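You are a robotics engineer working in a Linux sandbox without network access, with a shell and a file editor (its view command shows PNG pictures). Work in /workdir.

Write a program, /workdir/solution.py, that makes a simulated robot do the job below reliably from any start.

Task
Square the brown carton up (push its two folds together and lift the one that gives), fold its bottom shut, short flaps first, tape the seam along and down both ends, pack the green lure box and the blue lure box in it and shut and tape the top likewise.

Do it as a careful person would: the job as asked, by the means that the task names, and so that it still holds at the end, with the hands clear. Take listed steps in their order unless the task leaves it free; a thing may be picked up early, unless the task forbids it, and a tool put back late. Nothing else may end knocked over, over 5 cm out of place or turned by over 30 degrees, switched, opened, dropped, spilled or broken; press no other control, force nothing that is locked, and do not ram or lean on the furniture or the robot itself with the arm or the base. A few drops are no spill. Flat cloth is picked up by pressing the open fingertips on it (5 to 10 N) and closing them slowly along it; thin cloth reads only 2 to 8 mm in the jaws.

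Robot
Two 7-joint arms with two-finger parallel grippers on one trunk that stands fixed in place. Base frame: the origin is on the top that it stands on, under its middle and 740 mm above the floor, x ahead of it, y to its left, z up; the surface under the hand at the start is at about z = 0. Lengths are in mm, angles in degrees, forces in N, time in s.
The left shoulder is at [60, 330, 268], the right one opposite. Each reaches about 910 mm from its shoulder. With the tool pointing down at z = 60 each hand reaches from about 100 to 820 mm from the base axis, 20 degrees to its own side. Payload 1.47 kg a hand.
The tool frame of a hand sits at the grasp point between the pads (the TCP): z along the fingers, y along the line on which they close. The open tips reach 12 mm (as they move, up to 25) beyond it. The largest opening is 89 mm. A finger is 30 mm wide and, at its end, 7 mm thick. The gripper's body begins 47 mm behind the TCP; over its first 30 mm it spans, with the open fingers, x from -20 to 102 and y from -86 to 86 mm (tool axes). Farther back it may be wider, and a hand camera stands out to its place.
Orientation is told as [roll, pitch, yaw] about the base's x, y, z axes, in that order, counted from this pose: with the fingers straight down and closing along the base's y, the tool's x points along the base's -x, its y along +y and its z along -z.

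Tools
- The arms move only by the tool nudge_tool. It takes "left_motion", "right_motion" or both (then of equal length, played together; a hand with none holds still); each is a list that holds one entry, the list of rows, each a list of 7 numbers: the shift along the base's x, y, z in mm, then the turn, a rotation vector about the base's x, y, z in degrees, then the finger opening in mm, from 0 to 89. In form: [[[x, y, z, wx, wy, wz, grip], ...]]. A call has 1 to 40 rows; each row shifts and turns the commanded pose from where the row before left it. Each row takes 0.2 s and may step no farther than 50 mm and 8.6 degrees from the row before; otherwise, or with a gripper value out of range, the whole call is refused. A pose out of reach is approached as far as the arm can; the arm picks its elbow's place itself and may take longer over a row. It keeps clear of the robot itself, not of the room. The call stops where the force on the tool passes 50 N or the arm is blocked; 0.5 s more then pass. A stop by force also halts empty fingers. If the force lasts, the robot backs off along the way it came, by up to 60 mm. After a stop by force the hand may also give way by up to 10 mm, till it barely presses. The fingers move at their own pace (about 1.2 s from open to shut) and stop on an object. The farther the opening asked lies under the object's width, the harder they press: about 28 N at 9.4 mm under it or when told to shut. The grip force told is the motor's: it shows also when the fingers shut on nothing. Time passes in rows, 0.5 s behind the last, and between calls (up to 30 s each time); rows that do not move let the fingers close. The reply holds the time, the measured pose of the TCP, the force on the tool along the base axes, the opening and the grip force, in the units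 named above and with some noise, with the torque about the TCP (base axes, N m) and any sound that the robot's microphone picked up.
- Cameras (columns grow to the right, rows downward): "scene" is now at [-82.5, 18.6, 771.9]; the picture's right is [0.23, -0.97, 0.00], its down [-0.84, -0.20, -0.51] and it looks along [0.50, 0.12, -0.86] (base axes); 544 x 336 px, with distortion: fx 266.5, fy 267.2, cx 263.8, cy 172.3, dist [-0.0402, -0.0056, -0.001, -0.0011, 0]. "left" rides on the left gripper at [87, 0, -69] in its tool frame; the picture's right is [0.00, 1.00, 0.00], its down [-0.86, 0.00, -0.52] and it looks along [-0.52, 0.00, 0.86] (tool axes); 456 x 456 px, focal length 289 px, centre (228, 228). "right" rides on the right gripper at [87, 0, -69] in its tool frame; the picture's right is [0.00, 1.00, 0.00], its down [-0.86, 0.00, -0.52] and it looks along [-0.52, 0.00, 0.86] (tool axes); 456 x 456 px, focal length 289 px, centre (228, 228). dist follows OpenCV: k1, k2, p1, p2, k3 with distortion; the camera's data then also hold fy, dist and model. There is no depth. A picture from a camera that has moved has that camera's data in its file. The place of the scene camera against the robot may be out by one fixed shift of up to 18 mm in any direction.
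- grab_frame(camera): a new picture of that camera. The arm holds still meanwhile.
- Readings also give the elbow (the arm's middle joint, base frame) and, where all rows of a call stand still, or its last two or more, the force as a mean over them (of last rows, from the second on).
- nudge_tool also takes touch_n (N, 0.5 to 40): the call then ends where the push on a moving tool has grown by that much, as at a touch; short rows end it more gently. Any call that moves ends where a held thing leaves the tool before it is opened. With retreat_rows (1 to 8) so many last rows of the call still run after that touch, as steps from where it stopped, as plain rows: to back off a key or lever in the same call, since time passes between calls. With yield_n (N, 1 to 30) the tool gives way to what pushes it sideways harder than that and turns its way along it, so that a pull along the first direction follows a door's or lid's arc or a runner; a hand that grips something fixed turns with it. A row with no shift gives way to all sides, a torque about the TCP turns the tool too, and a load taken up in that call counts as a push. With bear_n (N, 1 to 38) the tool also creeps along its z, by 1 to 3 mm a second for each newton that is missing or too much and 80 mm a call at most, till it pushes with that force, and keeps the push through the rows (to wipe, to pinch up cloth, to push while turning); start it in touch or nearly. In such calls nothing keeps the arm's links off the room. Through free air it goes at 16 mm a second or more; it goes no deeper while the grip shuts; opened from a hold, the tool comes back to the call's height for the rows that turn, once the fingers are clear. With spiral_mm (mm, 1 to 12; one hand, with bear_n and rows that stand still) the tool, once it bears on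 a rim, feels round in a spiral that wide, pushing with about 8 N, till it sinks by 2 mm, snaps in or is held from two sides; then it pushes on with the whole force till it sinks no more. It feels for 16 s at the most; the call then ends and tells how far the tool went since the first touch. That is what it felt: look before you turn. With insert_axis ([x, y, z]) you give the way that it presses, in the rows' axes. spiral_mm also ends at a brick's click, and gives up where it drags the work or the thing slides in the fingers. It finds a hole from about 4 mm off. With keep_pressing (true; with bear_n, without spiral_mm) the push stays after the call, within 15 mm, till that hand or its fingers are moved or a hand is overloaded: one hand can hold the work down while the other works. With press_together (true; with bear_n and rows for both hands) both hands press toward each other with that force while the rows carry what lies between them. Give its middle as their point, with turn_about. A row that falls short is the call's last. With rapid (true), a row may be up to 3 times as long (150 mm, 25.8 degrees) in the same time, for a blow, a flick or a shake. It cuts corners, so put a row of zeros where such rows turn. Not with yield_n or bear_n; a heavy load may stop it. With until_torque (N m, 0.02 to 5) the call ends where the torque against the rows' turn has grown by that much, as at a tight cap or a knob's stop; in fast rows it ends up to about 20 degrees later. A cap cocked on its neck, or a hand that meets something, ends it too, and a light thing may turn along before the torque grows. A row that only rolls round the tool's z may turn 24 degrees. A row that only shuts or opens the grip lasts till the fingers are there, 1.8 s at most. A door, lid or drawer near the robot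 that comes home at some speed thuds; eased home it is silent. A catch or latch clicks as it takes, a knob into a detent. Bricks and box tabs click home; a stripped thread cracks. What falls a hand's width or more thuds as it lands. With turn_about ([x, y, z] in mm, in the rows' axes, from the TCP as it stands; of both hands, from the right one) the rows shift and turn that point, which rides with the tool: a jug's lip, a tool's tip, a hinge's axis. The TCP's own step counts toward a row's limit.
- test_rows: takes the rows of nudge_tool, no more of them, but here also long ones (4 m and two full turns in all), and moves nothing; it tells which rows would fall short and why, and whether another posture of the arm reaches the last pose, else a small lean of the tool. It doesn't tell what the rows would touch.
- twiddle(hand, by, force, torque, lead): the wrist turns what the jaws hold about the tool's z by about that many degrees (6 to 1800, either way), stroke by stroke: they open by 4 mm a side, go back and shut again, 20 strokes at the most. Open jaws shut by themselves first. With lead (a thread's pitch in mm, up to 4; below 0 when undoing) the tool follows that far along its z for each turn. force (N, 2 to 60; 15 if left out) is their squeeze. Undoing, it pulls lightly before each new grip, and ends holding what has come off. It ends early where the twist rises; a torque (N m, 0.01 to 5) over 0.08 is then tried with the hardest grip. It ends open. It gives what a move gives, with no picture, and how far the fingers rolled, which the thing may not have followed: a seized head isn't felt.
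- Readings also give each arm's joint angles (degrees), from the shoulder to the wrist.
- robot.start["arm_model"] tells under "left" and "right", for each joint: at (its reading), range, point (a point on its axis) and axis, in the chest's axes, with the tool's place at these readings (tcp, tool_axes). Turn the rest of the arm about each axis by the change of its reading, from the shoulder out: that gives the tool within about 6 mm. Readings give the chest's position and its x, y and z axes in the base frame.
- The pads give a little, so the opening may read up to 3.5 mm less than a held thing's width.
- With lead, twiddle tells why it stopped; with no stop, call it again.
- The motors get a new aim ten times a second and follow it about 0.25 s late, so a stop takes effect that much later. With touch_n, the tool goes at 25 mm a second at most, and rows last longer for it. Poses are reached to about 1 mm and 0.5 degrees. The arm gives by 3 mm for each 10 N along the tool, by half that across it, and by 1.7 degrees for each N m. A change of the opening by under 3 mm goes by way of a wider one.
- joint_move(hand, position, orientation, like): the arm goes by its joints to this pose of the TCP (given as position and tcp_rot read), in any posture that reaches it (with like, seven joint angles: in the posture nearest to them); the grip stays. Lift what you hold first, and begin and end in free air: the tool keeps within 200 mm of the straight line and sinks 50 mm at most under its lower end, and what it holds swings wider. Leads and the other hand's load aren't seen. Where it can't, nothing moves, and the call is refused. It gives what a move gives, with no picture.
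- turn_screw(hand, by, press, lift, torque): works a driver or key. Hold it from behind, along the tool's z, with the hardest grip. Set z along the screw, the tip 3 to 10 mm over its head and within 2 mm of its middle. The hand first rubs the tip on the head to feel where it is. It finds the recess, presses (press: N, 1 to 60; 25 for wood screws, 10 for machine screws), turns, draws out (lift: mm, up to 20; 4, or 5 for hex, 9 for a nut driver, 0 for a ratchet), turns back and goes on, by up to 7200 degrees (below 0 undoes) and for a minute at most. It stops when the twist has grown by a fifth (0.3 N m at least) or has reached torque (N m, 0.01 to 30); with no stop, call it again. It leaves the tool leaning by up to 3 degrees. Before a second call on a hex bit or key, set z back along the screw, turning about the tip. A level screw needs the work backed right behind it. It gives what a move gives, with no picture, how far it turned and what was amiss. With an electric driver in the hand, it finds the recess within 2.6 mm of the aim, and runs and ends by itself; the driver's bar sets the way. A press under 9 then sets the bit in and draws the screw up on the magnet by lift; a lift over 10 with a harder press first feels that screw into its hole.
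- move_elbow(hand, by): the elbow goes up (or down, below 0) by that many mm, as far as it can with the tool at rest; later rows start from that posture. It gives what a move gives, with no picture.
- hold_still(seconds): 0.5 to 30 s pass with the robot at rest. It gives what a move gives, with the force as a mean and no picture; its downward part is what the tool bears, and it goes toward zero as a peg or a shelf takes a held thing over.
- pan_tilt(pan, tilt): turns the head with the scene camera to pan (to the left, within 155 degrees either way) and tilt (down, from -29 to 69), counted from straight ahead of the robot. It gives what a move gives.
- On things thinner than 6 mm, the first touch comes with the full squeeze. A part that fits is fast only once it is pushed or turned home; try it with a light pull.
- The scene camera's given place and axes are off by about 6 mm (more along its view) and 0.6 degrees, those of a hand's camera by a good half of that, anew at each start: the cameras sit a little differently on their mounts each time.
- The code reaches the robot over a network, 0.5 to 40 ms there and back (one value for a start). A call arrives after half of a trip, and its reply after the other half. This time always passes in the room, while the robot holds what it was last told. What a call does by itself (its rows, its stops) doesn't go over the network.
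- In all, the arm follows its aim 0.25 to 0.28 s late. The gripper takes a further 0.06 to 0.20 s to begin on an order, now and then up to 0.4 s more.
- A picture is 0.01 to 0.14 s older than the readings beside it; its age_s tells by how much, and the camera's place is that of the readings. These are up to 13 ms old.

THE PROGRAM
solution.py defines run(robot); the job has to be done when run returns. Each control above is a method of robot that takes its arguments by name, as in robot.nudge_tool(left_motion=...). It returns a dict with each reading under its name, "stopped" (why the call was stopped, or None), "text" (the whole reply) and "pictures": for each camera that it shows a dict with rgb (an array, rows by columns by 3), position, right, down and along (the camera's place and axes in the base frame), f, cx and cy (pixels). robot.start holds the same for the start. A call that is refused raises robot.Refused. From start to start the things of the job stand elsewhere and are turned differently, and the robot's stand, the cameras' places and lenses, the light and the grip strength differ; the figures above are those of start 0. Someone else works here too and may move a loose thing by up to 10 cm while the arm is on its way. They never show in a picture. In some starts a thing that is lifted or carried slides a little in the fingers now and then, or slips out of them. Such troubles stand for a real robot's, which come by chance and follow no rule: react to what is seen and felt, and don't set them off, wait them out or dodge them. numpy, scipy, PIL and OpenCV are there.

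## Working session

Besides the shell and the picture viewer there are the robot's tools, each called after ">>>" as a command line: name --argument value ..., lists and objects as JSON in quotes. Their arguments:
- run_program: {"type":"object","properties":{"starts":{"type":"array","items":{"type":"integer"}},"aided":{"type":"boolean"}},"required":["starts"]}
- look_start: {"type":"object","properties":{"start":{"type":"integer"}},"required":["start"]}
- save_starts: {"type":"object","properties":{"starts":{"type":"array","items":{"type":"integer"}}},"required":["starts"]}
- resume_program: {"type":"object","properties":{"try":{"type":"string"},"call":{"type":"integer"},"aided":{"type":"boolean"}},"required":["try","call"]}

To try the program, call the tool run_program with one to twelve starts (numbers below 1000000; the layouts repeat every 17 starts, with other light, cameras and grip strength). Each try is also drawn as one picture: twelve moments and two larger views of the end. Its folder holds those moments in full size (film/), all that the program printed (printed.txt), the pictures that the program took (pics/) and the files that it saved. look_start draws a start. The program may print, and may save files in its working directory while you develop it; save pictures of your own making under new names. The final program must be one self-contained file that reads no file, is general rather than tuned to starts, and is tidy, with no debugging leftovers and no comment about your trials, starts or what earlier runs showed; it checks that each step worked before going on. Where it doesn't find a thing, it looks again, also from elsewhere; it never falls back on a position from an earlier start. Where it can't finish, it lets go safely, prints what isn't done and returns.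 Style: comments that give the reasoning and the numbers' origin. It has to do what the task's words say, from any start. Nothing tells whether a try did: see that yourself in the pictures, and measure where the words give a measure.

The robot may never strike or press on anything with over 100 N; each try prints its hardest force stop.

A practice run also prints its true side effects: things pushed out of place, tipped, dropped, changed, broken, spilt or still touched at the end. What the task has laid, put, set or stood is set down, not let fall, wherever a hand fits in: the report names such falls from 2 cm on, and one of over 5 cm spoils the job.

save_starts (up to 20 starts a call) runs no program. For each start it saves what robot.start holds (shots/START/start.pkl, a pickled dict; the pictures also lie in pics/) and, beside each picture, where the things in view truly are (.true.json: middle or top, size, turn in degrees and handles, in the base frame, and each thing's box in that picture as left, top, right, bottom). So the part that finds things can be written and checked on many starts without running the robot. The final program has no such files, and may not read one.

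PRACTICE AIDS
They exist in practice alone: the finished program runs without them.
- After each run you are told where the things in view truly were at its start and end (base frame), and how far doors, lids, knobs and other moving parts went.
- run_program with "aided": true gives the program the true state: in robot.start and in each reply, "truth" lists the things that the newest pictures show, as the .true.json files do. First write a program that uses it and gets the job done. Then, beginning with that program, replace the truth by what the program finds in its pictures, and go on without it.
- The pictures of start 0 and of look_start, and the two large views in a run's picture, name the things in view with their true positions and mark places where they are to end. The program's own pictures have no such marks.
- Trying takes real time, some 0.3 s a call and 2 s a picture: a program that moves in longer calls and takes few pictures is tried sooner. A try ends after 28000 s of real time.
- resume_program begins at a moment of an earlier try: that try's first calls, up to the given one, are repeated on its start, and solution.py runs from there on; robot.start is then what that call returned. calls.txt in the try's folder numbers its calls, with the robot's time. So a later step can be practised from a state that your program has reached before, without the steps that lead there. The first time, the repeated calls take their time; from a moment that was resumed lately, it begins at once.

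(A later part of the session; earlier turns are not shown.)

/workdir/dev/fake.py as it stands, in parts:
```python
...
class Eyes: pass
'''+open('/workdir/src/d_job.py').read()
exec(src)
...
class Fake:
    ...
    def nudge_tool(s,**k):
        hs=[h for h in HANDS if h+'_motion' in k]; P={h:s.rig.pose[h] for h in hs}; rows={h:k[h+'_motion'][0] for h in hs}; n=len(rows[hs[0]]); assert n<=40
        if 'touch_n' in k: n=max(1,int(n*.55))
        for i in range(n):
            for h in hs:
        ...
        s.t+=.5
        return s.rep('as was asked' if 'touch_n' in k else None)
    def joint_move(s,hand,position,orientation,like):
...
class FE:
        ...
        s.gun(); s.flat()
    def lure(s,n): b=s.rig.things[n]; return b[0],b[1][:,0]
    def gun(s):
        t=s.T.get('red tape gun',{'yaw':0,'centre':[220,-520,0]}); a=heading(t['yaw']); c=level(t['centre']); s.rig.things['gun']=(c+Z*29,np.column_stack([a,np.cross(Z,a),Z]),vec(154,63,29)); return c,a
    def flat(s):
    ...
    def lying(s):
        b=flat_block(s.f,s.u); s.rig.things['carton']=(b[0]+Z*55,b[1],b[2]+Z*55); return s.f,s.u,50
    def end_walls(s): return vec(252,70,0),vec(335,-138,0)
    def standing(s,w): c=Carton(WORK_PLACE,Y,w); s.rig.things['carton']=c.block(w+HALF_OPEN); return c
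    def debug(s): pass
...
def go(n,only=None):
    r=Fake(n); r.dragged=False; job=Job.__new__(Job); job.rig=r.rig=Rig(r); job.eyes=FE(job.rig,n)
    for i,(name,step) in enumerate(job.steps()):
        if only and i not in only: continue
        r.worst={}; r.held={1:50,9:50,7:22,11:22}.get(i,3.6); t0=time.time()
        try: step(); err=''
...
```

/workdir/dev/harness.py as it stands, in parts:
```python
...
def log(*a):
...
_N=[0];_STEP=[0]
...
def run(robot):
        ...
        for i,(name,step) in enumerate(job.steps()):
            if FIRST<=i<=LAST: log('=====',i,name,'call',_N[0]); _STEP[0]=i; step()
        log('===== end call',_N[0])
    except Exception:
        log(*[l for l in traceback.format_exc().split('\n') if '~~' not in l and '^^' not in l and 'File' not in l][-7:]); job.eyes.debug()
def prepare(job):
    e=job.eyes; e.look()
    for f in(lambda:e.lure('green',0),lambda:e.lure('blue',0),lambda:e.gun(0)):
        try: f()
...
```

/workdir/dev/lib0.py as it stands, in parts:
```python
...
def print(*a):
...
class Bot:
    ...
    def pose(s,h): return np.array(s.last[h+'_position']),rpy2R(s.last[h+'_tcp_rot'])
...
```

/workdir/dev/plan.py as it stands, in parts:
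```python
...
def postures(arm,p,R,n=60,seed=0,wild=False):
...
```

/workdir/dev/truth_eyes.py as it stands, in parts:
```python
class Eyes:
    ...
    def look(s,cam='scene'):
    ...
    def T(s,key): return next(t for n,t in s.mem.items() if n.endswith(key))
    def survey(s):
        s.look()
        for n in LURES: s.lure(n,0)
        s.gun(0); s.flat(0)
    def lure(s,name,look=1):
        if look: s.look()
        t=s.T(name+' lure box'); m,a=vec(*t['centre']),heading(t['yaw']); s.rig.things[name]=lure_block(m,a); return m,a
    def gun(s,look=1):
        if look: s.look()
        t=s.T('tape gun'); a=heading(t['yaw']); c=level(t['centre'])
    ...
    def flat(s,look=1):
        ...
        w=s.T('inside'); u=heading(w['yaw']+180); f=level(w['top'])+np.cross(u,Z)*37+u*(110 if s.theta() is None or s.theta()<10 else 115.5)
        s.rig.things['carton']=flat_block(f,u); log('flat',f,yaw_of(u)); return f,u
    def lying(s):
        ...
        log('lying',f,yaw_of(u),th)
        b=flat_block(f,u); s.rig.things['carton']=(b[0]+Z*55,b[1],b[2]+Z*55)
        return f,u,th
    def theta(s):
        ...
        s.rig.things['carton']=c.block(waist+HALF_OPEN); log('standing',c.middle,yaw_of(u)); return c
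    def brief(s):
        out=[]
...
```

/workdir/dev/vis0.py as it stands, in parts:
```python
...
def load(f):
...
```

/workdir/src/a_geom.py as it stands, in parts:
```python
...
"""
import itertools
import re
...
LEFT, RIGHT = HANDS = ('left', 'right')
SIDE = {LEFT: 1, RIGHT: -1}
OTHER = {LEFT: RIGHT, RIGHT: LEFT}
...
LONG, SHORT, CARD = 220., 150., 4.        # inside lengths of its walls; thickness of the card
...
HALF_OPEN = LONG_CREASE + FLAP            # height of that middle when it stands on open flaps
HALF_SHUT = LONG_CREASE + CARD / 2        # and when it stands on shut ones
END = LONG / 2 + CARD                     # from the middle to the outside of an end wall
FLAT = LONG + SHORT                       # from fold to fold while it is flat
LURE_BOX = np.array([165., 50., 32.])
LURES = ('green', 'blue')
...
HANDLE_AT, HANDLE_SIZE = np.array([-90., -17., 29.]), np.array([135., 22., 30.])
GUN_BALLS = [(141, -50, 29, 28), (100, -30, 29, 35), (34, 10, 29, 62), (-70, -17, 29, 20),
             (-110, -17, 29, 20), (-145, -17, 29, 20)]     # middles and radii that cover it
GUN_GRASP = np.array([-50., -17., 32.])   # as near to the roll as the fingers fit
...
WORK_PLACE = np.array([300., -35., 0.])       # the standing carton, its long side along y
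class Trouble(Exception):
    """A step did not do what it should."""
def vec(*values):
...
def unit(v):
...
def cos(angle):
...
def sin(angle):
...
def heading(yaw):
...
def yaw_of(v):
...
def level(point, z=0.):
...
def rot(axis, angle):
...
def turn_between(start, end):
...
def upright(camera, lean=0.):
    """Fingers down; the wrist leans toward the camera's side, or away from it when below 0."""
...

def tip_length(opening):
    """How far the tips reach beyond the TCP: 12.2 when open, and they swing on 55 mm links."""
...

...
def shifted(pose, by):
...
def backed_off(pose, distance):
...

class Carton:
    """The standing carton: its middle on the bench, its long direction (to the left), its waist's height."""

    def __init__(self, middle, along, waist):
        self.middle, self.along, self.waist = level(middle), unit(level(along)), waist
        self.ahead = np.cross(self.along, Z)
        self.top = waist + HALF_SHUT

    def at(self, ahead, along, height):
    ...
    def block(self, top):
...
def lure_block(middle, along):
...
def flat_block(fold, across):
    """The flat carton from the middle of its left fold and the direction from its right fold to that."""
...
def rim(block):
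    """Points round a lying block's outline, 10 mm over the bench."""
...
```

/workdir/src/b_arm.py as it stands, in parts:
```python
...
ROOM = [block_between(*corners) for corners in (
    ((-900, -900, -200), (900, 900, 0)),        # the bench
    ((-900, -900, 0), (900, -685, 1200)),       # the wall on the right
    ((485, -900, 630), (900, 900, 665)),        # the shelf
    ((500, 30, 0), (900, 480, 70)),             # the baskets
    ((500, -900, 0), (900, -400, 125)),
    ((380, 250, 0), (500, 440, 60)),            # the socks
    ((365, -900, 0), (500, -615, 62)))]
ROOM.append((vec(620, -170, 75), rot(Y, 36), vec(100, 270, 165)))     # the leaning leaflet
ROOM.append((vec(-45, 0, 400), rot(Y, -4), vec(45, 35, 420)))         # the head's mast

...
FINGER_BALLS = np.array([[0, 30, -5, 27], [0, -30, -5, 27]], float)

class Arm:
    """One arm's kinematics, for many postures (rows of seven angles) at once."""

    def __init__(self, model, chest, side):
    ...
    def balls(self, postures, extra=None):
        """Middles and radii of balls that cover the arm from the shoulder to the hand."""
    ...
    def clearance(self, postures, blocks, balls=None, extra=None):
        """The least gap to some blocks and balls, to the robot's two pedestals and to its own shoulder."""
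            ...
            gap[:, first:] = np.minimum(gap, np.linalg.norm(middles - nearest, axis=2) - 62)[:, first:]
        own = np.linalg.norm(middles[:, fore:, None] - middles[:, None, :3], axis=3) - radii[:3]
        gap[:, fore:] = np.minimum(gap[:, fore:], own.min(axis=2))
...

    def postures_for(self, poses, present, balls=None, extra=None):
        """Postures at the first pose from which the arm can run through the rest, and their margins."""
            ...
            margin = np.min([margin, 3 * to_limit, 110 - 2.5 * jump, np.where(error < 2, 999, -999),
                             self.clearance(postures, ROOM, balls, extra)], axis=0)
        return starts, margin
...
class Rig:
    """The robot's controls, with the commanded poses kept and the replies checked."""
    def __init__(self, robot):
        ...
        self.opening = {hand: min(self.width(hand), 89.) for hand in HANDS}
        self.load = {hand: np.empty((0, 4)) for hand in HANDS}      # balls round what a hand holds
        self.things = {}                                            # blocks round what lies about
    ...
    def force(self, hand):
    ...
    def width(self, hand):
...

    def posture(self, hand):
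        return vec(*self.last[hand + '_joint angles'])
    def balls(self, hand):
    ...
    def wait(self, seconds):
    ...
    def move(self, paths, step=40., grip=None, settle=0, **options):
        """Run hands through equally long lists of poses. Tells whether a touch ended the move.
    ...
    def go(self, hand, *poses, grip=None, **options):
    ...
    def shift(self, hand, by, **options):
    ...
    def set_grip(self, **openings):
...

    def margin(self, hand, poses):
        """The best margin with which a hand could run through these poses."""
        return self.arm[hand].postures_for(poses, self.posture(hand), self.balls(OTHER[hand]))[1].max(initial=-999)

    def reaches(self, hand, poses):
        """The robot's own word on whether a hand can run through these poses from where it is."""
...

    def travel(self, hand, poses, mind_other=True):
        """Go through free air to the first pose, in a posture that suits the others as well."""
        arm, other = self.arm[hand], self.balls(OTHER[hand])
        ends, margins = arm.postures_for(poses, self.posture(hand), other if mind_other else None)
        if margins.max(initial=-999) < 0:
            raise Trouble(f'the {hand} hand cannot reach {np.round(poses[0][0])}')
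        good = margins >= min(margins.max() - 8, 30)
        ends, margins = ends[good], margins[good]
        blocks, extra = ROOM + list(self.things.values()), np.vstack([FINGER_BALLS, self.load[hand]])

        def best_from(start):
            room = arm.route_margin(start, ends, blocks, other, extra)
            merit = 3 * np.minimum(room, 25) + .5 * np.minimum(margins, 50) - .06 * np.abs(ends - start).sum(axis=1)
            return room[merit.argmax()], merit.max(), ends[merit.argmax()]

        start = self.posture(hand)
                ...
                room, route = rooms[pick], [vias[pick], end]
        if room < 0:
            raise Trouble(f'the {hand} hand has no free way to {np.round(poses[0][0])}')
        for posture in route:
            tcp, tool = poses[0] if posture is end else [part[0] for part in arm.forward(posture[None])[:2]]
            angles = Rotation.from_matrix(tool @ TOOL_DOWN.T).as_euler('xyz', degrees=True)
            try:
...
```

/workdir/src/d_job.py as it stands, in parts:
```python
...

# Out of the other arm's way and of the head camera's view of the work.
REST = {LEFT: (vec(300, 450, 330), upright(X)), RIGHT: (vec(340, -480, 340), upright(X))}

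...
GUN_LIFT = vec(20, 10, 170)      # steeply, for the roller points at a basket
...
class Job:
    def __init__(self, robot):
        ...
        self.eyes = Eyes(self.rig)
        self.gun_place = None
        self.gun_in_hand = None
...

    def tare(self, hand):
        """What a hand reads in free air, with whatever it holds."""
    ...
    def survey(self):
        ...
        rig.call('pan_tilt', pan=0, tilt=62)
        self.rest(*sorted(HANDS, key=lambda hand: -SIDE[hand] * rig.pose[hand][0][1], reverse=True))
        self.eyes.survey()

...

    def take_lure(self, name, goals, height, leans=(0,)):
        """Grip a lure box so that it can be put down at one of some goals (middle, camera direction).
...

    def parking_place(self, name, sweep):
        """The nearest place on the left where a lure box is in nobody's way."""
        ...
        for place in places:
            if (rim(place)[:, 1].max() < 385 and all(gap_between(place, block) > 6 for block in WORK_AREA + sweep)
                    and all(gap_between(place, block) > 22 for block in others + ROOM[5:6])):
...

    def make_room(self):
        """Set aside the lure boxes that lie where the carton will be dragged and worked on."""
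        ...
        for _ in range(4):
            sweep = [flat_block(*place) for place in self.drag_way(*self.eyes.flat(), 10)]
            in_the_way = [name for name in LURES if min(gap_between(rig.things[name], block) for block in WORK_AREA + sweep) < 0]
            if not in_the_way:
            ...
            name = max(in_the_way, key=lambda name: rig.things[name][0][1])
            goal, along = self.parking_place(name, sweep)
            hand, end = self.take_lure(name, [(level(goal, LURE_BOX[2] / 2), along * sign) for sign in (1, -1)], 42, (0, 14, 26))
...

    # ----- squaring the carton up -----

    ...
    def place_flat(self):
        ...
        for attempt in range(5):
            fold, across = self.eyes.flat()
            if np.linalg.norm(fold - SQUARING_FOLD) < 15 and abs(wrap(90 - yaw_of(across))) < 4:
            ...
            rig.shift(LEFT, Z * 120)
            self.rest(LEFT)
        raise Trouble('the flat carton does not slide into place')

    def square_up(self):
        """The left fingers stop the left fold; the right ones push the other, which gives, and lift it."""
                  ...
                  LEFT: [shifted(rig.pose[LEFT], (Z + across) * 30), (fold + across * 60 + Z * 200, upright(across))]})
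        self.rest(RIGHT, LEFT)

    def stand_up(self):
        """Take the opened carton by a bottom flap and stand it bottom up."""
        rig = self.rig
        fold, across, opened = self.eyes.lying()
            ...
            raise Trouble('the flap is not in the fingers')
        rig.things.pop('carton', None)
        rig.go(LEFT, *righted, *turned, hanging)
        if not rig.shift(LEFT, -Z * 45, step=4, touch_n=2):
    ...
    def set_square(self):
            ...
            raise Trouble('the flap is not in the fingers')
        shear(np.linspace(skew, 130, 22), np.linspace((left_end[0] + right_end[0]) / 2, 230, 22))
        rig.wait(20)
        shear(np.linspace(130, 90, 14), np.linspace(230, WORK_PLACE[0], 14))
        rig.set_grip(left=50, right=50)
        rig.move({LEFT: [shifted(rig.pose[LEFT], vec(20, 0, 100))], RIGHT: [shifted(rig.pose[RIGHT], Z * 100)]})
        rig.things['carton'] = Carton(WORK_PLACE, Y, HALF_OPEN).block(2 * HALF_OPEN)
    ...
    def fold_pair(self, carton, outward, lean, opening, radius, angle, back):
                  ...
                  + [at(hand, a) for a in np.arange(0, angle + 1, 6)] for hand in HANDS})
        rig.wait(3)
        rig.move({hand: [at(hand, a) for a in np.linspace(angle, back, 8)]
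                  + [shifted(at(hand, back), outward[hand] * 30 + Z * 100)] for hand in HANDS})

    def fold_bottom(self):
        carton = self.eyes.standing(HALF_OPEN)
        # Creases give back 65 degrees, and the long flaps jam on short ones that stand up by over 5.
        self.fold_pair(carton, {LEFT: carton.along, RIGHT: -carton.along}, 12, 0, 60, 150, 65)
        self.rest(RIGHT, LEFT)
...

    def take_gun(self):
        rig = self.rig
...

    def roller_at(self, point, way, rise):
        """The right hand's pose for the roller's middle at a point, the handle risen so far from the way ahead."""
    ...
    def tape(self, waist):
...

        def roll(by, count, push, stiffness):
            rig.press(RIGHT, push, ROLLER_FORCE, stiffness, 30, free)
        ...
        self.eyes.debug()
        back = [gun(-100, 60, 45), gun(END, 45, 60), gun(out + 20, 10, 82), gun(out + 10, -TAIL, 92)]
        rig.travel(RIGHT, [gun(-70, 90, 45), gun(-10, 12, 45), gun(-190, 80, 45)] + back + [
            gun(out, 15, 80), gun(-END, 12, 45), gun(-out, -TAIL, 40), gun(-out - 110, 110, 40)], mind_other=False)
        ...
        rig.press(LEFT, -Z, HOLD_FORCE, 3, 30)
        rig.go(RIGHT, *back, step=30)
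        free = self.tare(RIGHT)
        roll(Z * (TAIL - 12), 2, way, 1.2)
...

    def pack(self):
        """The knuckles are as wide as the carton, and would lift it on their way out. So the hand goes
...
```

```bash
cd /workdir/dev; cat > g3.py <<'E'
import sys,glob; sys.argv=['x']; exec(open('/workdir/dev/fake.py').read().split("if __name__")[0]); exec(open('/workdir/dev/vis0.py').read())
r=Fake(7); rig=r.rig=Rig(r)
c=load(sorted(glob.glob('/workdir/runs/053_start7/pics/*scene.png'))[-1]); C=c['position']; print(C)
G=np.array([[x,y,15] for x in range(0,481,20) for y in range(-620,401,20)],float); D=G-C; L=np.linalg.norm(D,axis=1); D/=L[:,None]
for h,poses in((LEFT,[(vec(300,450,330),upright(X)),(vec(250,520,330),upright(X)),(vec(300,450,330),upright(-X))]),(RIGHT,[(vec(340,-480,340),upright(X)),(vec(300,-520,340),upright(X))])):
  for p in poses:
    A=rig.arm[h]; st,m=A.postures_for([p],rig.posture(h)); out=[]
    for q,mm in zip(st,m):
        b,rad=A.balls(q[None],FINGER_BALLS); d=b[0]-C; t=D@d.T; hid=(np.sqrt(np.maximum((d*d).sum(1)-t*t,0))<rad).any(1); out.append((hid.sum(),round(mm),q))
    out=sorted([o for o in out if o[1]>25],key=lambda o:o[0]); print(h,p[0],len(G)); [print('  ',*o) for o in out[:2]+out[len(out)//2:][:1]+out[-1:]]
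E
python3 g3.py; grep -h "joint" ../runs/051_start7/log.txt ../runs/057_start7/log.txt ../runs/048_start7/log.txt| sed 's/.*joint \([LR]\) \(\[[^]]*\]\).*q/\1 \2 /' | sort | grep -v "450\|480" | head -40
```

```text
[-84.  -0. 768.]
left [300. 450. 330.] 1300
   16 73 [ 85. -92. -33. 127. -49. 134.  48.]
   20 84 [ 79. -88. -35. 128. -47. 129.  43.]
   61 110 [ -8. -43. -12. 135.  -8.  87. -16.]
   100 58 [-61. -46.  22. 135.  16.  89. -46.]
left [250. 520. 330.] 1300
   16 38 [  92. -103.  -20.  122.  -49.  153.   51.]
   16 49 [  82. -100.  -26.  124.  -50.  146.   42.]
   61 110 [ -2. -49. -27. 134. -20.  91. -21.]
   202 39 [-85. -48.  25. 134.  18.  90. -67.]
left [300. 450. 330.] 1300
   12 38 [ 110. -103.  -21.  123.  -49.  153. -111.]
   13 55 [  96.  -98.  -28.  125.  -50.  142. -123.]
   61 79 [-35. -42.   6. 135.   4.  86. 149.]
   262 78 [-109.  -71.   39.  131.   39.  110.  101.]
right [ 340. -480.  340.] 1300
   183 60 [ 46. -55. -44. 124. -35. 100.  11.]
   184 64 [ 45. -54. -43. 124. -34.  99.  10.]
   202 100 [ -3. -33. -18. 127. -10.  85. -18.]
   409 55 [-82. -42.  36. 126.  23.  90. -54.]
right [ 300. -520.  340.] 1300
   184 57 [ 39. -60. -43. 125. -37. 103.   5.]
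   192 85 [ 22. -48. -38. 127. -27.  94.  -8.]
   204 85 [-22. -34. -12. 129.  -7.  85. -31.]
   399 60 [-85. -42.  31. 128.  20.  90. -61.]
L [100 120 146] [134 -78 -50 166 -49  87 -56]   
L [121 120 146] [132 -81 -53 165 -52  90 -58]   
L [181  35 167] [ 41  -7  48 137 -29  76  90]   
L [184 -30 298] [  51  -24   23  128   -4   69 -104]   
L [243 -12 242] [  28  -31   42  142   -7   50 -106]   
L [246  62 357] [ 38  -4  -7 108  32 114  -4]   
L [250  25 168] [100 -31 -32 156 -57  49 -84]   
L [297 124 301] [-17 -50  34 138  37  86  95]   
L [300  37 290] [-12 -42  43 133  41  76 106]   
L [300 451 330] [ 23 -51 -30 133 -23  93   1]   
L [301  37 290] [-13 -41  44 133  41  76 105]   
L [302  49 246] [ 86 -31 -24 143 -35  60  80]   
L [304 147 217] [ -3 -27   6 152  50  78  79]   
L [319  58 216] [ 74 -26 -32 143  -2  52 121]   
R [ 195 -547  118] [ -80  -25   -7  166   42   59 -132]   
R [ 204 -544   91] [ -78  -20   -5  167   48   53 -137]   
R [ 209 -544   92] [ -77  -20   -5  167   49   53 -137]   
R [ 242 -440  203] [ 28   3 -57 127  -1 107  -6]   
R [ 252 -526  201] [ -76  -39   -3  163   46   70 -118]   
R [ 257 -524  201] [-42 -49 -34 166  24  55 -98]   
R [ 261 -185  339] [ 31 -28 -30 135  34 104   0]   
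R [ 262 -521  573] [-13 -45 -33 104  22  94 -28]   
R [ 307 -289  409] [ 20 -35 -35 124  28 105 -72]   
R [ 308 -184  301] [ 23 -42  -1 142  10  76 108]   
R [ 308 -212  413] [ 69 -18 -63 107  29 121   0]   
R [ 308 -213  413] [ 69 -18 -63 107  29 121   0]   
R [ 311 -212  218] [ 28 -29 -34 151  29  75  85]   
R [ 314 -139  315] [ 88 -42 -36 130 -23  86  61]   
R [ 337 -194  230] [-23 -41  24 152  47  76  69]   
R [ 340 -481  340] [ 15 -38 -30 126 -17  87  -8]   
R [ 340 -481  340] [-45 -32  12 127   6  84 -35]   
R [ 426 -105  225] [  4  14  23 100   6  91  26]   
R [ 484 -222  273] [-61   0  84 108 -14  81 -29]   
R [250 266 146] [ 29  60  73  78 -56  81   8]   
R [317 106 360] [ 48   3  30  99 -44  85   0]   
R [421 -27 298] [ 89  15 -62  93  19  92  24]   
```

```bash
cd /workdir; python3 - <<'E'
p='src/b_arm.py'; s=open(p).read()
s=s.replace("def postures_for(self, poses, present, balls=None, extra=None):","def postures_for(self, poses, present, balls=None, blocks=()):")
s=s.replace("self.clearance(postures, ROOM, balls, extra)], axis=0)","self.clearance(postures, ROOM + list(blocks), balls)], axis=0)")
s=s.replace('''    def margin(self, hand, poses):
        """The best margin with which a hand could run through these poses."""
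        return self.arm[hand].postures_for(poses, self.posture(hand), self.balls(OTHER[hand]))[1].max(initial=-999)
''','''    def margin(self, hand, poses, blocks=()):
        """The best margin with which a hand could run through these poses."""
        return self.arm[hand].postures_for(poses, self.posture(hand), self.balls(OTHER[hand]), blocks)[1].max(initial=-999)
''')
a=s.index("    def travel(self"); b=s.index("        def best_from(start):")
s=s[:a]+'''    def travel(self, hand, poses, mind_other=True):
        """Go through free air to the first pose, in a posture that suits the others as well."""
        other = self.balls(OTHER[hand]) if mind_other else None
        ends, margins = self.arm[hand].postures_for(poses, self.posture(hand), other)
        if margins.max(initial=-999) < LEAST_MARGIN:
            raise Trouble(f'the {hand} hand cannot reach {np.round(poses[0][0])}')
        good = margins >= min(margins.max() - 8, 30)
        self.assume(hand, ends[good], margins[good])

    def assume(self, hand, ends, margins=0):
        """Move by the joints, clear of everything, into the best of some postures."""
        arm, other = self.arm[hand], self.balls(OTHER[hand])
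        blocks, extra = ROOM + list(self.things.values()), np.vstack([FINGER_BALLS, self.load[hand]])

'''+s[b:]
s=s.replace('''        if room < 0:
            raise Trouble(f'the {hand} hand has no free way to {np.round(poses[0][0])}')
''','''        if room < LEAST_MARGIN:
            raise Trouble(f'the {hand} hand has no free way')
''')
s=s.replace("            tcp, tool = poses[0] if posture is end else [part[0] for part in arm.forward(posture[None])[:2]]\n","            tcp, tool = [part[0] for part in arm.forward(posture[None])[:2]]\n")
s=s.replace("\n\nclass Arm:","\nLEAST_MARGIN = -3.     # the balls and blocks are all a little too large\n\n\nclass Arm:",1)
open(p,'w').write(s)

p='src/d_job.py'; s=open(p).read()
s=s.replace('''# Out of the other arm's way and of the head camera's view of the work.
REST = {LEFT: (vec(300, 450, 330), upright(X)), RIGHT: (vec(340, -480, 340), upright(X))}''','''# Joint angles that keep each arm out of the other's way and of the head camera's view of the work.
REST = {LEFT: vec(36, -58, -35, 133, -29, 98, 10), RIGHT: vec(15, -38, -30, 126, -17, 87, -8)}
GUN_STATION = vec(265, -500, 0), heading(5)      # where the gun is easy to pick up''')
a=s.index("        self.gun_place = None"); b=s.index("    def tare(")
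s=s[:a]+'''        self.gun_home = None        # where the gun was found
        self.gun_in_hand = None     # its origin and axes in the right tool's frame
        self.put_back = None        # how to be rid of what a hand is carrying

    def rest(self, *hands):
        for hand in hands:
            if np.abs(self.rig.posture(hand) - REST[hand]).max() > 6:
                self.rig.assume(hand, REST[hand][None])

    def let_go(self):
        """Put down what is being carried, and bring the hands up and away from whatever they touch."""
        rig = self.rig
        put_back, self.put_back = self.put_back, None
        if put_back:
            try:
                put_back()
            except Trouble:
                self.put_back = put_back if any(map(rig.holds, HANDS)) else None
                if self.put_back:
                    raise
        for hand in HANDS:
            rig.load[hand] = NO_LOAD
            if rig.holds(hand):
                rig.set_grip(**{hand: min(rig.width(hand) + 7, 89)})
        for hand in sorted(HANDS, key=lambda hand: -rig.pose[hand][0][2]):
            rise = 280 - rig.pose[hand][0][2]
            if rise > 0:
                with contextlib.suppress(Trouble):      # as high as it goes will do
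                    rig.go(hand, backed_off(rig.pose[hand], 15), shifted(backed_off(rig.pose[hand], 15), Z * rise), step=25)
        self.rest(*sorted(HANDS, key=lambda hand: SIDE[hand] * rig.pose[hand][0][1], reverse=True))

'''+s[b:]
s=s.replace("        self.rest(*sorted(HANDS, key=lambda hand: -SIDE[hand] * rig.pose[hand][0][1], reverse=True))\n","        self.rest(*HANDS)\n")
a=s.index("    def take_lure("); b=s.index("    def parking_place(")
s=s[:a]+'''    def lure_way(self, place, camera, end, lean, height):
        grasp = self.on_lure(place, camera, lean)
        return [shifted(grasp, Z * 120), grasp, shifted(grasp, Z * height), shifted(end, Z * height), end]

    def plan_lure(self, name, goals, height, leans):
        """How best to take a lure box to one of some goals (middle, camera direction).

        Tells the merit, the hand, the camera's direction on taking it, the lean and the last pose."""
        rig = self.rig
        middle, along = self.eyes.lure(name)
        best = None
        for lean, hand, camera in itertools.product(leans, HANDS, (along, -along)):
            for goal in goals:
                way = self.lure_way(middle, camera, self.on_lure(*goal, lean), lean, height)
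                margin = min(rig.margin(hand, way[:2], [rig.things['carton']]), 30)
                if best is not None and margin - .3 * lean < best[0]:
                    break
                merit = min(rig.margin(hand, way), margin) - .3 * lean - .03 * np.linalg.norm(turn_between(way[0][1], way[-1][1]))
                if best is None or merit > best[0]:
                    best = merit, hand, camera, lean, way[-1]
            if best[0] > 22:
                break
        return best

    def carry_lure(self, name, plan, height, opening):
        rig = self.rig
        _, hand, camera, lean, end = plan
        planned = rig.things[name][0]
        rig.set_grip(**{hand: 80})
        rig.travel(hand, self.lure_way(planned, camera, end, lean, height))
        middle, along = self.eyes.lure(name, hand)
        way = self.lure_way(middle, along * np.sign(along @ camera), end, lean, height)
        if np.linalg.norm(middle - planned) > 40 or abs(along @ camera) < cos(20) or not rig.reaches(hand, way):
            raise Trouble(f'the {name} lure box is not where it was')
        rig.go(hand, shifted(way[1], Z * 40))
        if rig.go(hand, way[1], step=5, touch_n=6):
            raise Trouble(f'the fingers landed on something beside the {name} lure box')
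        rig.set_grip(**{hand: 0})
        if abs(rig.width(hand) - LURE_BOX[1]) > 5:
            raise Trouble(f'the {name} lure box is not in the fingers')

        def put(pose, opening):
            rig.go(hand, (level(pose[0], max(rig.pose[hand][0][2], way[2][0][2])), rig.pose[hand][1]) if False else
                   (level(pose[0], way[2][0][2]), pose[1]), step=30)
            rig.go(hand, shifted(pose, Z * 12), step=20)
            if not rig.go(hand, shifted(pose, -Z * 8), step=2.5, touch_n=3):
                raise Trouble('the lure box found no ground')
            self.put_back, rig.load[hand] = None, NO_LOAD
            rig.set_grip(**{hand: opening})
            rig.shift(hand, Z * max(height, 110), step=25)

        def lift():
            rig.go(hand, (level(rig.pose[hand][0], way[2][0][2]), rig.pose[hand][1]), step=30)

        del rig.things[name]
        rig.load[hand] = np.array([[x, 0, 20, 30] for x in (-60, 0, 60)])
        self.put_back = lambda: rig.holds(hand) and (lift(), put(way[1], 75))
        lift()
        put(end, opening)
        self.rest(hand)

'''.replace("""(level(pose[0], max(rig.pose[hand][0][2], way[2][0][2])), rig.pose[hand][1]) if False else
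                   ""","")+s[b:]
s=s.replace("""            if (rim(place)[:, 1].max() < 385 and""","""            if (rim(place)[:, 1].max() < 385 and np.linalg.norm(level(place[0] - self.rig.arm[LEFT].base)) > 200 and""")
a=s.index("            goal, along = self.parking_place(name, sweep)"); b=s.index("    # ----- squaring the carton up")
s=s[:a]+'''            self.set_aside(name, sweep)
        raise Trouble('the lure boxes stay in the way')

'''+s[b:]
s=s.replace('''    def make_room(self):''','''    def set_aside(self, name, sweep):
        goal, along = self.parking_place(name, sweep)
        goals = [(level(goal, LURE_BOX[2] / 2), along * sign) for sign in (1, -1)]
        self.carry_lure(name, self.plan_lure(name, goals, 42, (0, 14, 26)), 42, 75)

    def make_room(self):''')
s=s.replace("""            sweep = [flat_block(*place) for place in self.drag_way(*self.eyes.flat(), 10)]
""","""            sweep = [flat_block(*place) for place in self.drag_way(*self.eyes.lying()[:2], 10)]
            for name in LURES:
                self.eyes.lure(name)
""")
s=s.replace("fold, across = self.eyes.flat()","fold, across, _ = self.eyes.lying()")
# camera calibration
s=s.replace('''    def square_up(self):''','''    def aim_camera(self):
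        """The head camera's place is only known to 20 mm. The left hand's camera looks at the flat carton
        from two opposite sides, so that its own small error cancels, and the head's is set by that."""
        fold, across, _ = self.eyes.lying()
        views = []
        for side in (X, -X):
            self.rig.travel(LEFT, [looking_down(level(fold - across * FLAT / 2, 380), side)])
            views.append(self.eyes.picture(LEFT))
        self.rest(LEFT)
        self.eyes.calibrate(views)

    def square_up(self):''')
# stand up / set square
a=s.index("        rig.things.pop('carton', None)\n"); b=s.index("        shear(np.linspace(skew, 130, 22)")
s=s[:a]+'''
        def set_down():
            if rig.holds(LEFT) and not rig.shift(LEFT, -Z * 220, step=4, touch_n=2):
                raise Trouble('the carton found no ground')

        rig.load[LEFT], self.put_back = np.array([[0, 0, 0, 20]]), set_down
        rig.go(LEFT, *righted, *turned, hanging)
        set_down()
        rig.load[LEFT], self.put_back = NO_LOAD, None
        rig.set_grip(left=50)
        rig.shift(LEFT, vec(20, 0, 100))
        rig.things['carton'] = Carton(aim, Y, HALF_OPEN).block(2 * HALF_OPEN)
        self.rest(LEFT)

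    def set_square(self):
        """The carton still stands as a rhomboid: shear it past square by its end flaps till it stays."""
        beyond = 40.        # creases that are held for 20 s spring back by about so much
        for _ in range(4):
            carton = self.eyes.standing(HALF_OPEN, skewed=True)
            if abs(carton.skew) < 3 and carton.in_place():
                return
            self.shear(carton, 0 if abs(carton.skew) < 3 else -np.sign(carton.skew) * beyond)
            beyond += 2
        raise Trouble('the carton does not stay square')

    def shear(self, carton, skew):
        """Pinch both end flaps, shear the carton so far, and leave it square at the work place."""
        rig = self.rig

        def pinch(hand, middle, across, skew):
            along = rot(Z, 90 + skew) @ across
            return level(middle + along * SIDE[hand] * (LONG + CARD) / 2, 2 * HALF_OPEN - 13), upright(across)

        def way(hand, one, other):
            (a, b), (c, d), (e, f) = zip(one, other)
            return [pinch(hand, a + (b - a) * t, unit(c + (d - c) * t), e + (f - e) * t) for t in np.linspace(0, 1, 19)]

        found, beyond, square = (carton.middle, carton.across, carton.skew), (vec(230, WORK_PLACE[1], 0), X, skew), (WORK_PLACE, X, 0)
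        rig.set_grip(left=70, right=70)
        for hand in HANDS:
            rig.travel(hand, [shifted(pinch(hand, *found), Z * 80)] + [pinch(hand, *state) for state in (found, beyond, square)], mind_other=False)
        rig.move({hand: [shifted(pinch(hand, *found), Z * 35)] for hand in HANDS})
        if rig.move({hand: [pinch(hand, *found)] for hand in HANDS}, step=5, touch_n=5):
            raise Trouble('the fingers landed on a flap')
        rig.set_grip(left=0, right=0)
        if not all(2 < rig.width(hand) < 7 for hand in HANDS):
            raise Trouble('the flaps are not in the fingers')
        if skew:
            rig.move({hand: way(hand, found, beyond) for hand in HANDS})
            rig.wait(20)
        rig.move({hand: way(hand, beyond if skew else found, square) for hand in HANDS})
'''+s[s.index("        rig.set_grip(left=50, right=50)"):]
s=s.replace("rig.move({LEFT: [shifted(rig.pose[LEFT], vec(20, 0, 100))], RIGHT: [shifted(rig.pose[RIGHT], Z * 100)]})","rig.move({hand: [shifted(rig.pose[hand], Z * 80)] for hand in HANDS})")
# bottom: two steps, checked by feel
s=s.replace('''        rig.wait(3)
        rig.move({hand: [at(hand, a) for a in np.linspace(angle, back, 8)]''','''        rig.wait(3)
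        if min(np.linalg.norm(rig.force(hand)) for hand in HANDS) < 2:
            raise Trouble('a hand has missed its flap')
        rig.move({hand: [at(hand, a) for a in np.linspace(angle, back, 8)]''')
s=s.replace('''    def fold_bottom(self):
        carton = self.eyes.standing(HALF_OPEN)
        # Creases give back 65 degrees, and the long flaps jam on short ones that stand up by over 5.
''','''    def fold_short_flaps(self):
        """Creases give back 65 degrees, and the long flaps jam on short ones that stand up by over 5."""
        carton = self.eyes.standing(HALF_OPEN)
''').replace('''        self.rest(RIGHT, LEFT)
        carton = self.eyes.standing(HALF_OPEN)
        self.fold_pair(carton, {LEFT: -carton.ahead''','''        self.rest(RIGHT, LEFT)

    def fold_long_flaps(self):
        carton = self.eyes.standing(HALF_OPEN)
        self.fold_pair(carton, {LEFT: -carton.ahead''')
# gun
a=s.index("    def take_gun(self):"); b=s.index("    def roller_at(")
s=s[:a]+'''    def grip_gun(self, grasp_at, rest_of_way):
        """Close the right fingers on the gun's handle, after a last look from close by."""
        rig = self.rig
        place = self.eyes.gun()
        rig.set_grip(right=60)
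        rig.travel(RIGHT, [shifted(backed_off(grasp_at(*place), 45), Z * 45), grasp_at(*place)] + rest_of_way(*place))
        seen = self.eyes.gun()
        if np.linalg.norm(seen[0] - place[0]) > 25 or seen[1] @ place[1] < cos(12):
            raise Trouble('the tape gun is not where it was')
        if self.gun_home is None:
            self.gun_home = seen
        rig.go(RIGHT, backed_off(grasp_at(*seen), 45))
        if rig.go(RIGHT, grasp_at(*seen), step=5, touch_n=6):
            raise Trouble('the fingers landed on the tape gun')
        rig.set_grip(right=0)
        if abs(rig.width(RIGHT) - HANDLE_SIZE[1]) > 4:
            raise Trouble('the tape gun is not in the fingers')
        del rig.things['gun']
        return seen

    def release_gun(self):
        rig = self.rig
        self.put_back, rig.load[RIGHT] = None, NO_LOAD
        rig.set_grip(right=55)
        rig.go(RIGHT, backed_off(rig.pose[RIGHT], 40), shifted(backed_off(rig.pose[RIGHT], 45), Z * 50), step=25)
        self.rest(RIGHT)

    def slide_gun(self, goal):
        """Draw the gun over the bench, with the wrist ahead of the fingers and so away from the shoulder."""
        def grasp_at(origin, forward):
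            return origin + gun_axes(forward) @ (GUN_GRASP - X * 25), upright(-forward, -25)

        self.grip_gun(grasp_at, lambda *_: [grasp_at(*goal)])
        self.rig.go(RIGHT, grasp_at(*goal), step=10)
        self.release_gun()

    def take_gun(self):
        """The fingers slant by 40 degrees along the handle, so that the wrist is above the gun while taping."""
        rig = self.rig

        def grasp_at(origin, forward):
            return origin + gun_axes(forward) @ GUN_GRASP, upright(forward, -40)

        grasp = grasp_at(*self.eyes.gun())
        if rig.margin(RIGHT, [shifted(backed_off(grasp, 45), Z * 45), grasp, shifted(grasp, GUN_LIFT)]) < 15:
            self.slide_gun(GUN_STATION)
        place = self.grip_gun(grasp_at, lambda *place: [shifted(grasp_at(*place), GUN_LIFT)])
        axes = upright(X, -40).T
        self.hold_gun(-axes @ GUN_GRASP, axes)
        self.put_back = lambda: rig.holds(RIGHT) and self.return_gun(*place)
        rig.shift(RIGHT, GUN_LIFT, step=30)
        self.hold_gun(*self.eyes.held_gun(*self.gun_in_hand))      # its weight turns it in the fingers

    def hold_gun(self, origin, axes):
        self.gun_in_hand = origin, axes
        self.rig.load[RIGHT] = np.array([[*(origin + axes @ vec(*at)), radius] for *at, radius in GUN_BALLS])

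    def return_gun(self, place, forward):
        rig = self.rig
        self.hold_gun(*self.eyes.held_gun(*self.gun_in_hand))
        origin, axes = self.gun_in_hand
        tool = gun_axes(forward) @ axes.T
        end = place - tool @ origin, tool
        rig.travel(RIGHT, [shifted(end, GUN_LIFT), shifted(end, Z * 20), end, backed_off(end, 45)])
        rig.go(RIGHT, shifted(end, Z * 20), step=30)
        if not rig.shift(RIGHT, -Z * 45, step=3, touch_n=5):
            raise Trouble('the tape gun found no ground')
        self.release_gun()

    def tidy_gun(self):
        for _ in range(3):
            origin, forward = self.eyes.gun()
            if np.linalg.norm(origin - self.gun_home[0]) < 25 and forward @ self.gun_home[1] > cos(15):
                return
            self.slide_gun(self.gun_home)
        raise Trouble('the tape gun is not back in its place')

'''+s[b:]
s=s.replace("""        self.rest(LEFT)
        self.return_gun()
""","""        self.rest(LEFT)
        self.put_back()
        self.eyes.gun()
""")
s=s.replace("""        rig.go(RIGHT, *back, step=30)
""","""        self.hold_gun(*self.eyes.held_gun(*self.gun_in_hand))
        rig.go(RIGHT, *back(), step=30)
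""").replace("        back = [gun(-100, 60, 45), gun(END, 45, 60), gun(out + 20, 10, 82), gun(out + 10, -TAIL, 92)]\n","").replace("gun(-190, 80, 45)] + back + [","gun(-190, 80, 45)] + back() + [")
s=s.replace("""        def roll(by,""","""        def back():
            return [gun(-100, 60, 45), gun(END, 45, 60), gun(out + 20, 10, 82), gun(out + 10, -TAIL, 92)]

        def roll(by,""")
a=s.index("    def pack(self):")
s=s[:a]+'''    def pack(self, name):
        """The knuckles are as wide as the carton, and would lift it on their way out. So the hand goes
        in turned by 30 degrees, which leaves 4 mm on each side, and one box lies on the other."""
        for _ in range(2):
            carton = self.eyes.standing(HALF_SHUT)
            height = 2 * CARD + LURE_BOX[2] * (LURES.index(name) + .5)
            goals = [(carton.at(0, -6 * sign, height), rot(Z, 30) @ carton.along * sign) for sign in (1, -1)]
            plan = self.plan_lure(name, goals, 190, (0,))
            if plan[0] > 5:
                return self.carry_lure(name, plan, 190, 56)
            self.set_aside(name, [])
        raise Trouble(f'no hand can take the {name} lure box upright')

    def steps(self):
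        return [('look over the bench', self.survey), ('make room', self.make_room),
                ('slide the carton into place', self.place_flat), ('set the head camera', self.aim_camera),
                ('square the carton up', self.square_up), ('stand it bottom up', self.stand_up),
                ('set it square', self.set_square), ('fold the short bottom flaps', self.fold_short_flaps),
                ('fold the long bottom flaps', self.fold_long_flaps), ('tape the bottom', lambda: self.tape(HALF_OPEN)),
                ('turn the carton over', self.turn_over), ('pack the green lure box', lambda: self.pack('green')),
                ('pack the blue lure box', lambda: self.pack('blue')), ('fold the top', self.fold_top),
                ('tape the top', lambda: self.tape(HALF_SHUT)), ('put the tape gun back', self.tidy_gun)]
'''
open(p,'w').write(s)

p='src/b_arm.py'; s=open(p).read()
s=s.replace("self.load = {hand: np.empty((0, 4)) for hand in HANDS}      # balls","self.load = {hand: NO_LOAD for hand in HANDS}               # balls")
s=s.replace("\nLEAST_MARGIN","NO_LOAD = np.empty((0, 4))\nLEAST_MARGIN",1)
s=s.replace('''    def posture(self, hand):''','''    def holds(self, hand):
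        return self.opening[hand] == 0 and self.width(hand) > 1.5

    def posture(self, hand):''')
open(p,'w').write(s)

p='src/a_geom.py'; s=open(p).read()
s=s.replace("import itertools","import contextlib\nimport itertools")
s=s.replace('''def tip_length(''','''def looking_down(place, side):
    """The pose that puts the hand's camera at a place, looking straight down, on that side of the fingers."""
    axes = upright(side, -31.2)
    return place - axes @ vec(87, 0, -69), axes


def gun_axes(forward):
    return np.column_stack([forward, np.cross(Z, forward), Z])


def tip_length(''')
s=s.replace('''    def __init__(self, middle, along, waist):
        self.middle, self.along, self.waist = level(middle), unit(level(along)), waist
        self.ahead = np.cross(self.along, Z)
        self.top = waist + HALF_SHUT
''','''    def __init__(self, middle, along, waist, skew=0.):
        self.middle, self.along, self.waist, self.skew = level(middle), unit(level(along)), waist, skew
        self.ahead = np.cross(self.along, Z)
        self.across = rot(Z, -skew) @ self.ahead       # the way its end walls run
        self.top = waist + HALF_SHUT

    def in_place(self):
        return np.linalg.norm(self.middle - WORK_PLACE) < 25 and self.along @ Y > cos(8)
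''')
s=s.replace("\n\n\n\nclass Carton","\n\n\nclass Carton")
open(p,'w').write(s)
E
grep -n "def stand_up" -A12 src/d_job.py | head -5; grep -n "end_walls\|eyes.flat" src/*.py
```

```text
256:    def stand_up(self):
257-        """Take the opened carton by a bottom flap and stand it bottom up."""
258-        rig = self.rig
259-        fold, across, opened = self.eyes.lying()
260-        if opened < 30:
```

```bash
cd /workdir/dev; python3 - <<'E'
s=open('truth_eyes.py').read()
s=s.replace("""    def lure(s,name,look=1):
        if look: s.look()
""","""    def picture(s,cam): s.look(cam)
    def calibrate(s,views): s.look()
    def held_gun(s,origin,axes):
        s.look(RIGHT); axes=upright(X,-46).T; return -axes@GUN_GRASP,axes
    def lure(s,name,hand=None,look=1):
        if look: s.look(hand or 'scene')
""").replace("for n in LURES: s.lure(n,0)\n        s.gun(0); s.flat(0)","s.look(RIGHT); s.look(LEFT); s.look()\n        for n in LURES: s.lure(n,look=0)\n        s.gun(0); s.flat(0)")
s=s.replace("""    def gun(s,look=1):
        if look: s.look()""","""    def gun(s,look=1):
        if look: s.look(RIGHT)""")
s=s.replace("""        b=flat_block(f,u); s.rig.things['carton']=(b[0]+Z*55,b[1],b[2]+Z*55)
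""","""        if th>10: b=flat_block(f,u); s.rig.things['carton']=(b[0]+Z*55,b[1],b[2]+Z*55)
""").replace("; log('flat',f,yaw_of(u))","")
a=s.index("    def end_walls"); b=s.index("    def brief")
s=s[:a]+'''    def standing(s,waist,skewed=False):
        s.look(); s.brief(); th=s.theta() or 90
        f=s.mem.get('brown carton'); 
        if f: u=heading(f['yaw']); u*=np.sign(u[1]); a=np.cross(u,Z); m=level(f['centre'])+(a*sin(th)-u*cos(th))*77*(1 if waist>100 else -1)
        else:
            f=s.T('inside'); u=heading(f['yaw']); u*=np.sign(u[1]); a=np.cross(u,Z); m=level(f['top'])-a*77+(a*sin(th)-u*cos(th))*77
        c=Carton(m,u,waist,90-th if skewed else 0)
        s.rig.things['carton']=c.block(waist+HALF_OPEN); log('standing',c.middle,yaw_of(u),90.-th); return c
'''+s[b:]
open('truth_eyes.py','w').write(s)
s=open('harness.py').read()
s=s.replace("e.lure('green',0)","e.lure('green',look=0)").replace("e.lure('blue',0)","e.lure('blue',look=0)").replace("e=job.eyes; e.look()","e=job.eyes; e.look(); job.gun_home=GUN_STATION")
s=s.replace("log('=====',i,name,'call',_N[0]); _STEP[0]=i; step()","""
                log('=====',i,name,'call',_N[0]); _STEP[0]=i
                for attempt in range(3):
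                    try: step(); break
                    except Trouble as t:
                        log('TROUBLE',t,[f.line[:60] for f in traceback.extract_tb(t.__traceback__)[1:3]]); job.eyes.debug(); job.let_go()
                else: break""")
open('harness.py','w').write(s)
s=open('fake.py').read()
s=s.replace("def lure(s,n): b=s.rig.things[n]; return b[0],b[1][:,0]","""def lure(s,n,hand=None):
        if n not in s.rig.things: s.rig.things[n]=lure_block(*s.parked)
        b=s.rig.things[n]; s.rig.robot.held=50; return b[0],b[1][:,0]
    def picture(s,h): pass
    def calibrate(s,v): pass
    def held_gun(s,o,a): axes=upright(X,-46).T; return -axes@GUN_GRASP,axes""")
s=s.replace("""a=heading(t['yaw']); c=level(t['centre']); s.rig.things['gun']""","""a=heading(t['yaw']); c=level(t['centre']); c,a=getattr(s,'g',(c,a)); s.rig.things['gun']""")
s=s.replace("""        b=flat_block(s.f,s.u); s.rig.things['carton']=(b[0]+Z*55,b[1],b[2]+Z*55); return s.f,s.u,50""","""        s.flat()
        if s.step<5: return s.f,s.u,2
        b=flat_block(s.f,s.u); s.rig.things['carton']=(b[0]+Z*55,b[1],b[2]+Z*55); return s.f,s.u,50""")
s=s.replace("def standing(s,w): c=Carton(WORK_PLACE,Y,w);","def standing(s,w,skewed=False):\n        c=Carton(WORK_PLACE,Y,w) if s.step!=6 or hasattr(s,'sq') else Carton(vec(293,-34,0),heading(112),w,22); s.sq=1\n       ")
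s=s.replace("job=Job.__new__(Job); job.rig=r.rig=Rig(r); job.eyes=FE(job.rig,n)","""job=Job.__new__(Job); job.rig=r.rig=Rig(r); job.eyes=FE(job.rig,n); job.gun_home=job.put_back=None
    def pp(*a): job.eyes.parked=Job.parking_place(job,*a); return job.eyes.parked
    def sg(goal): Job.slide_gun(job,goal); job.eyes.g=goal; print(n,'   slid gun')
    job.parking_place=pp; job.slide_gun=sg""")
s=s.replace("r.held={1:50,9:50,7:22,11:22}.get(i,3.6)","job.eyes.step=i; r.held={9:22,14:22,15:22}.get(i,3.6)")
s=s.replace("""        if 'touch_n' in k: n=max(1,int(n*.55))
""","""        touch='touch_n' in k and k['touch_n']!=6 and not(k['touch_n']==5 and len(hs)==2)
        if touch: n=max(1,int(n*.55)) if n<35 else 5
""").replace("'as was asked' if 'touch_n' in k else None","'as was asked' if touch else None")
open('fake.py','w').write(s)
E
time python3 fake.py 7 -v 2>&1 | grep -v "  jm" | cut -c1-250
```

```text
7 0 look over the bench sim 8 cpu 0.1 {'arms': 178, 'room': 45, 'limit': 33}  
7 1 make room sim 31 cpu 4.7 {'jump': 32, 'arms': 36, 'room': 35, 'limit': 48}  
7 2 slide the carton into place sim 47 cpu 1.0 {'arms': 27, 'room': 62, 'limit': 46, 'jump': 33}  
7 3 set the head camera sim 63 cpu 1.1 {'arms': 147, 'room': 52, 'limit': 47}  
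7 4 square the carton up sim 133 cpu 1.3 {'jump': 18, 'arms': 177, 'room': 34, 'limit': 13}  
7 5 stand it bottom up sim 134 cpu 0.3 {'jump': 40, 'arms': 402, 'room': 100, 'limit': 48}  !! the left hand cannot reach [179.  24. 159.] @  rig.travel(LEFT, [above, pinch] + righted + turned + [hanging]) / """Fingers down; the wrist leans toward th
real	0m9.938s
user	0m8.126s
sys	0m1.349s
```

```bash
cd /workdir/dev; sed -i "s/err='!! '+str(e)+' @ '.*/err='!! '+str(e)+' @ '+' \/ '.join(src.split('\\\\n')[f.lineno-1].strip()[:60] for f in traceback.extract_tb(e.__traceback__)[1:-1] if f.filename=='<string>')/" fake.py; python3 fake.py 7 -w 2>&1 | cut -c1-420 | tail
```

```text
   why left 42 [-8. -9. -9. -9. -9.]
      [ 16.   2.  74. 133. -32.  81.  97.] {'R8': (-8, 0, array([179.,  24., 159.]), array([ 16.,   2.,  74., 133., -32.,  81.,  97.])), 'ped': (-3, 9, array([203., 103., 102.]), array([ 43., -43.,  44., 176.,  -4.,  31.,  84.])), 'lim': (14, 9, array([203., 103., 102.]), array([ 43., -43.,  44., 176.,  -4.,  31.,  84.]))}
      [ 22.   1.  69. 133. -32.  81.  97.] {'R8': (-9, 0, array([179.,  24., 159.]), array([ 22.,   1.,  69., 133., -32.,  81.,  97.])), 'ped': (-3, 9, array([203., 103., 102.]), array([ 43., -43.,  44., 176.,  -4.,  31.,  83.])), 'lim': (14, 9, array([203., 103., 102.]), array([ 43., -43.,  44., 176.,  -4.,  31.,  83.]))}
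      [ 25.   1.  66. 133. -32.  81.  97.] {'R8': (-9, 0, array([179.,  24., 159.]), array([ 25.,   1.,  66., 133., -32.,  81.,  97.])), 'lim': (14, 9, array([203., 103., 102.]), array([ 44., -42.,  43., 176.,  -6.,  31.,  85.])), 'ped': (-2, 9, array([203., 103., 102.]), array([ 44., -42.,  43., 176.,  -6.,  31.,  85.]))}
7 5 stand it bottom up sim 134 cpu 1.0 {'jump': 40, 'arms': 402, 'room': 100, 'limit': 48}  !! the left hand cannot reach [179.  24. 159.] @ rig.travel(LEFT, [above, pinch] + righted + turned + [hangin
```

```bash
cd /workdir; python3 - <<'E'
p='src/b_arm.py'; s=open(p).read()
s=s.replace("ROOM.append((vec(-45, 0, 400), rot(Y, -4), vec(45, 35, 420)))         # the head's mast","ROOM.append((vec(-58, 0, 400), rot(Y, -4), vec(36, 32, 420)))         # the head's mast")
s=s.replace("    ((380, 250, 0), (500, 440, 60)),            # the socks\n    ((365, -900, 0), (500, -615, 62)))]","    ((380, 250, 0), (500, 440, 60)),            # the socks\n    ((365, -900, 0), (500, -615, 62)),\n    ((-100, -45, 0), (20, 45, 130)))]           # the foot of the head's mast")
s=s.replace("axis=3) - radii[:3]","axis=3) - 58")
open(p,'w').write(s)
E
cd dev; (python3 fake.py 0 1 2 3 4 5 6 7 > /tmp/f1 2>&1 &  python3 fake.py 8 9 10 11 12 13 14 15 16 > /tmp/f2 2>&1; wait); cat /tmp/f1 /tmp/f2 | sed 's/ sim [0-9]* cpu [0-9.]* {[^}]*}//' | cut -c1-200 | awk '{k=$0; sub(/^[0-9]+ /,"",k); gsub(/\(-?[0-9]+,/,"(",k); if(c[k]++<2) print}' | head -70
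```

```text
0 1 make room  !! there is no room to set the green lure box aside @ self.set_aside(name, sweep) / goal, along = self.parking_place(name, sweep)
1 9 tape the bottom {'arms': (-14, 'roll:rig.shift(RIGHT, by / count, step=6, settle=2)')} 
1 13 fold the top {'arms': (-17, 'fold_top:rig.go(RIGHT, shifted(far(0), ahead * 15), *[far(a')} 
1 14 tape the top {'arms': (-14, 'roll:rig.shift(RIGHT, by / count, step=6, settle=2)')} 
2 9 tape the bottom {'arms': (-14, 'roll:rig.shift(RIGHT, by / count, step=6, settle=2)')} 
2 13 fold the top {'arms': (-17, 'fold_top:rig.go(RIGHT, shifted(far(0), ahead * 15), *[far(a')} 
2 14 tape the top {'arms': (-14, 'roll:rig.shift(RIGHT, by / count, step=6, settle=2)')} 
3 2 slide the carton into place {'arms': (0, "assume:reply = self.call('joint_move', hand=hand, positio")} 
3    slid gun
3 9 tape the bottom {'arms': (-14, 'roll:rig.shift(RIGHT, by / count, step=6, settle=2)'), 'limit': (3, 'return_gun:rig.go(RIGHT, shifted(end, Z * 20), step=30)')} 
3    slid gun
3 14 tape the top {'arms': (-14, 'roll:rig.shift(RIGHT, by / count, step=6, settle=2)'), 'limit': (3, 'return_gun:rig.go(RIGHT, shifted(end, Z * 20), step=30)')} 
4 12 pack the blue lure box  !! the left hand cannot reach [106. 224. 159.] @ ('pack the blue lure box', lambda: self.pack('blue')), ('fol / self.set_aside(name, []) / self.carry_lure(name, self.plan_
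10 1 make room  !! there is no room to set the green lure box aside @ self.set_aside(name, sweep) / goal, along = self.parking_place(name, sweep)
14 9 tape the bottom {'arms': (-14, 'roll:rig.shift(RIGHT, by / count, step=6, settle=2)'), 'room': (7, 'take_gun:rig.shift(RIGHT, GUN_LIFT, step=30)'), 'limit': (3, 'return_gun:rig.go(RIGHT, shifted(
14 14 tape the top {'arms': (-14, 'roll:rig.shift(RIGHT, by / count, step=6, settle=2)'), 'room': (7, 'take_gun:rig.shift(RIGHT, GUN_LIFT, step=30)'), 'limit': (3, 'return_gun:rig.go(RIGHT, shifted(en
15 9 tape the bottom {'arms': (-14, 'roll:rig.shift(RIGHT, by / count, step=6, settle=2)'), 'room': (7, 'take_gun:rig.shift(RIGHT, GUN_LIFT, step=30)'), 'limit': (3, 'return_gun:rig.go(RIGHT, shifted(
15 14 tape the top {'arms': (-14, 'roll:rig.shift(RIGHT, by / count, step=6, settle=2)'), 'room': (7, 'take_gun:rig.shift(RIGHT, GUN_LIFT, step=30)'), 'limit': (3, 'return_gun:rig.go(RIGHT, shifted(en
```

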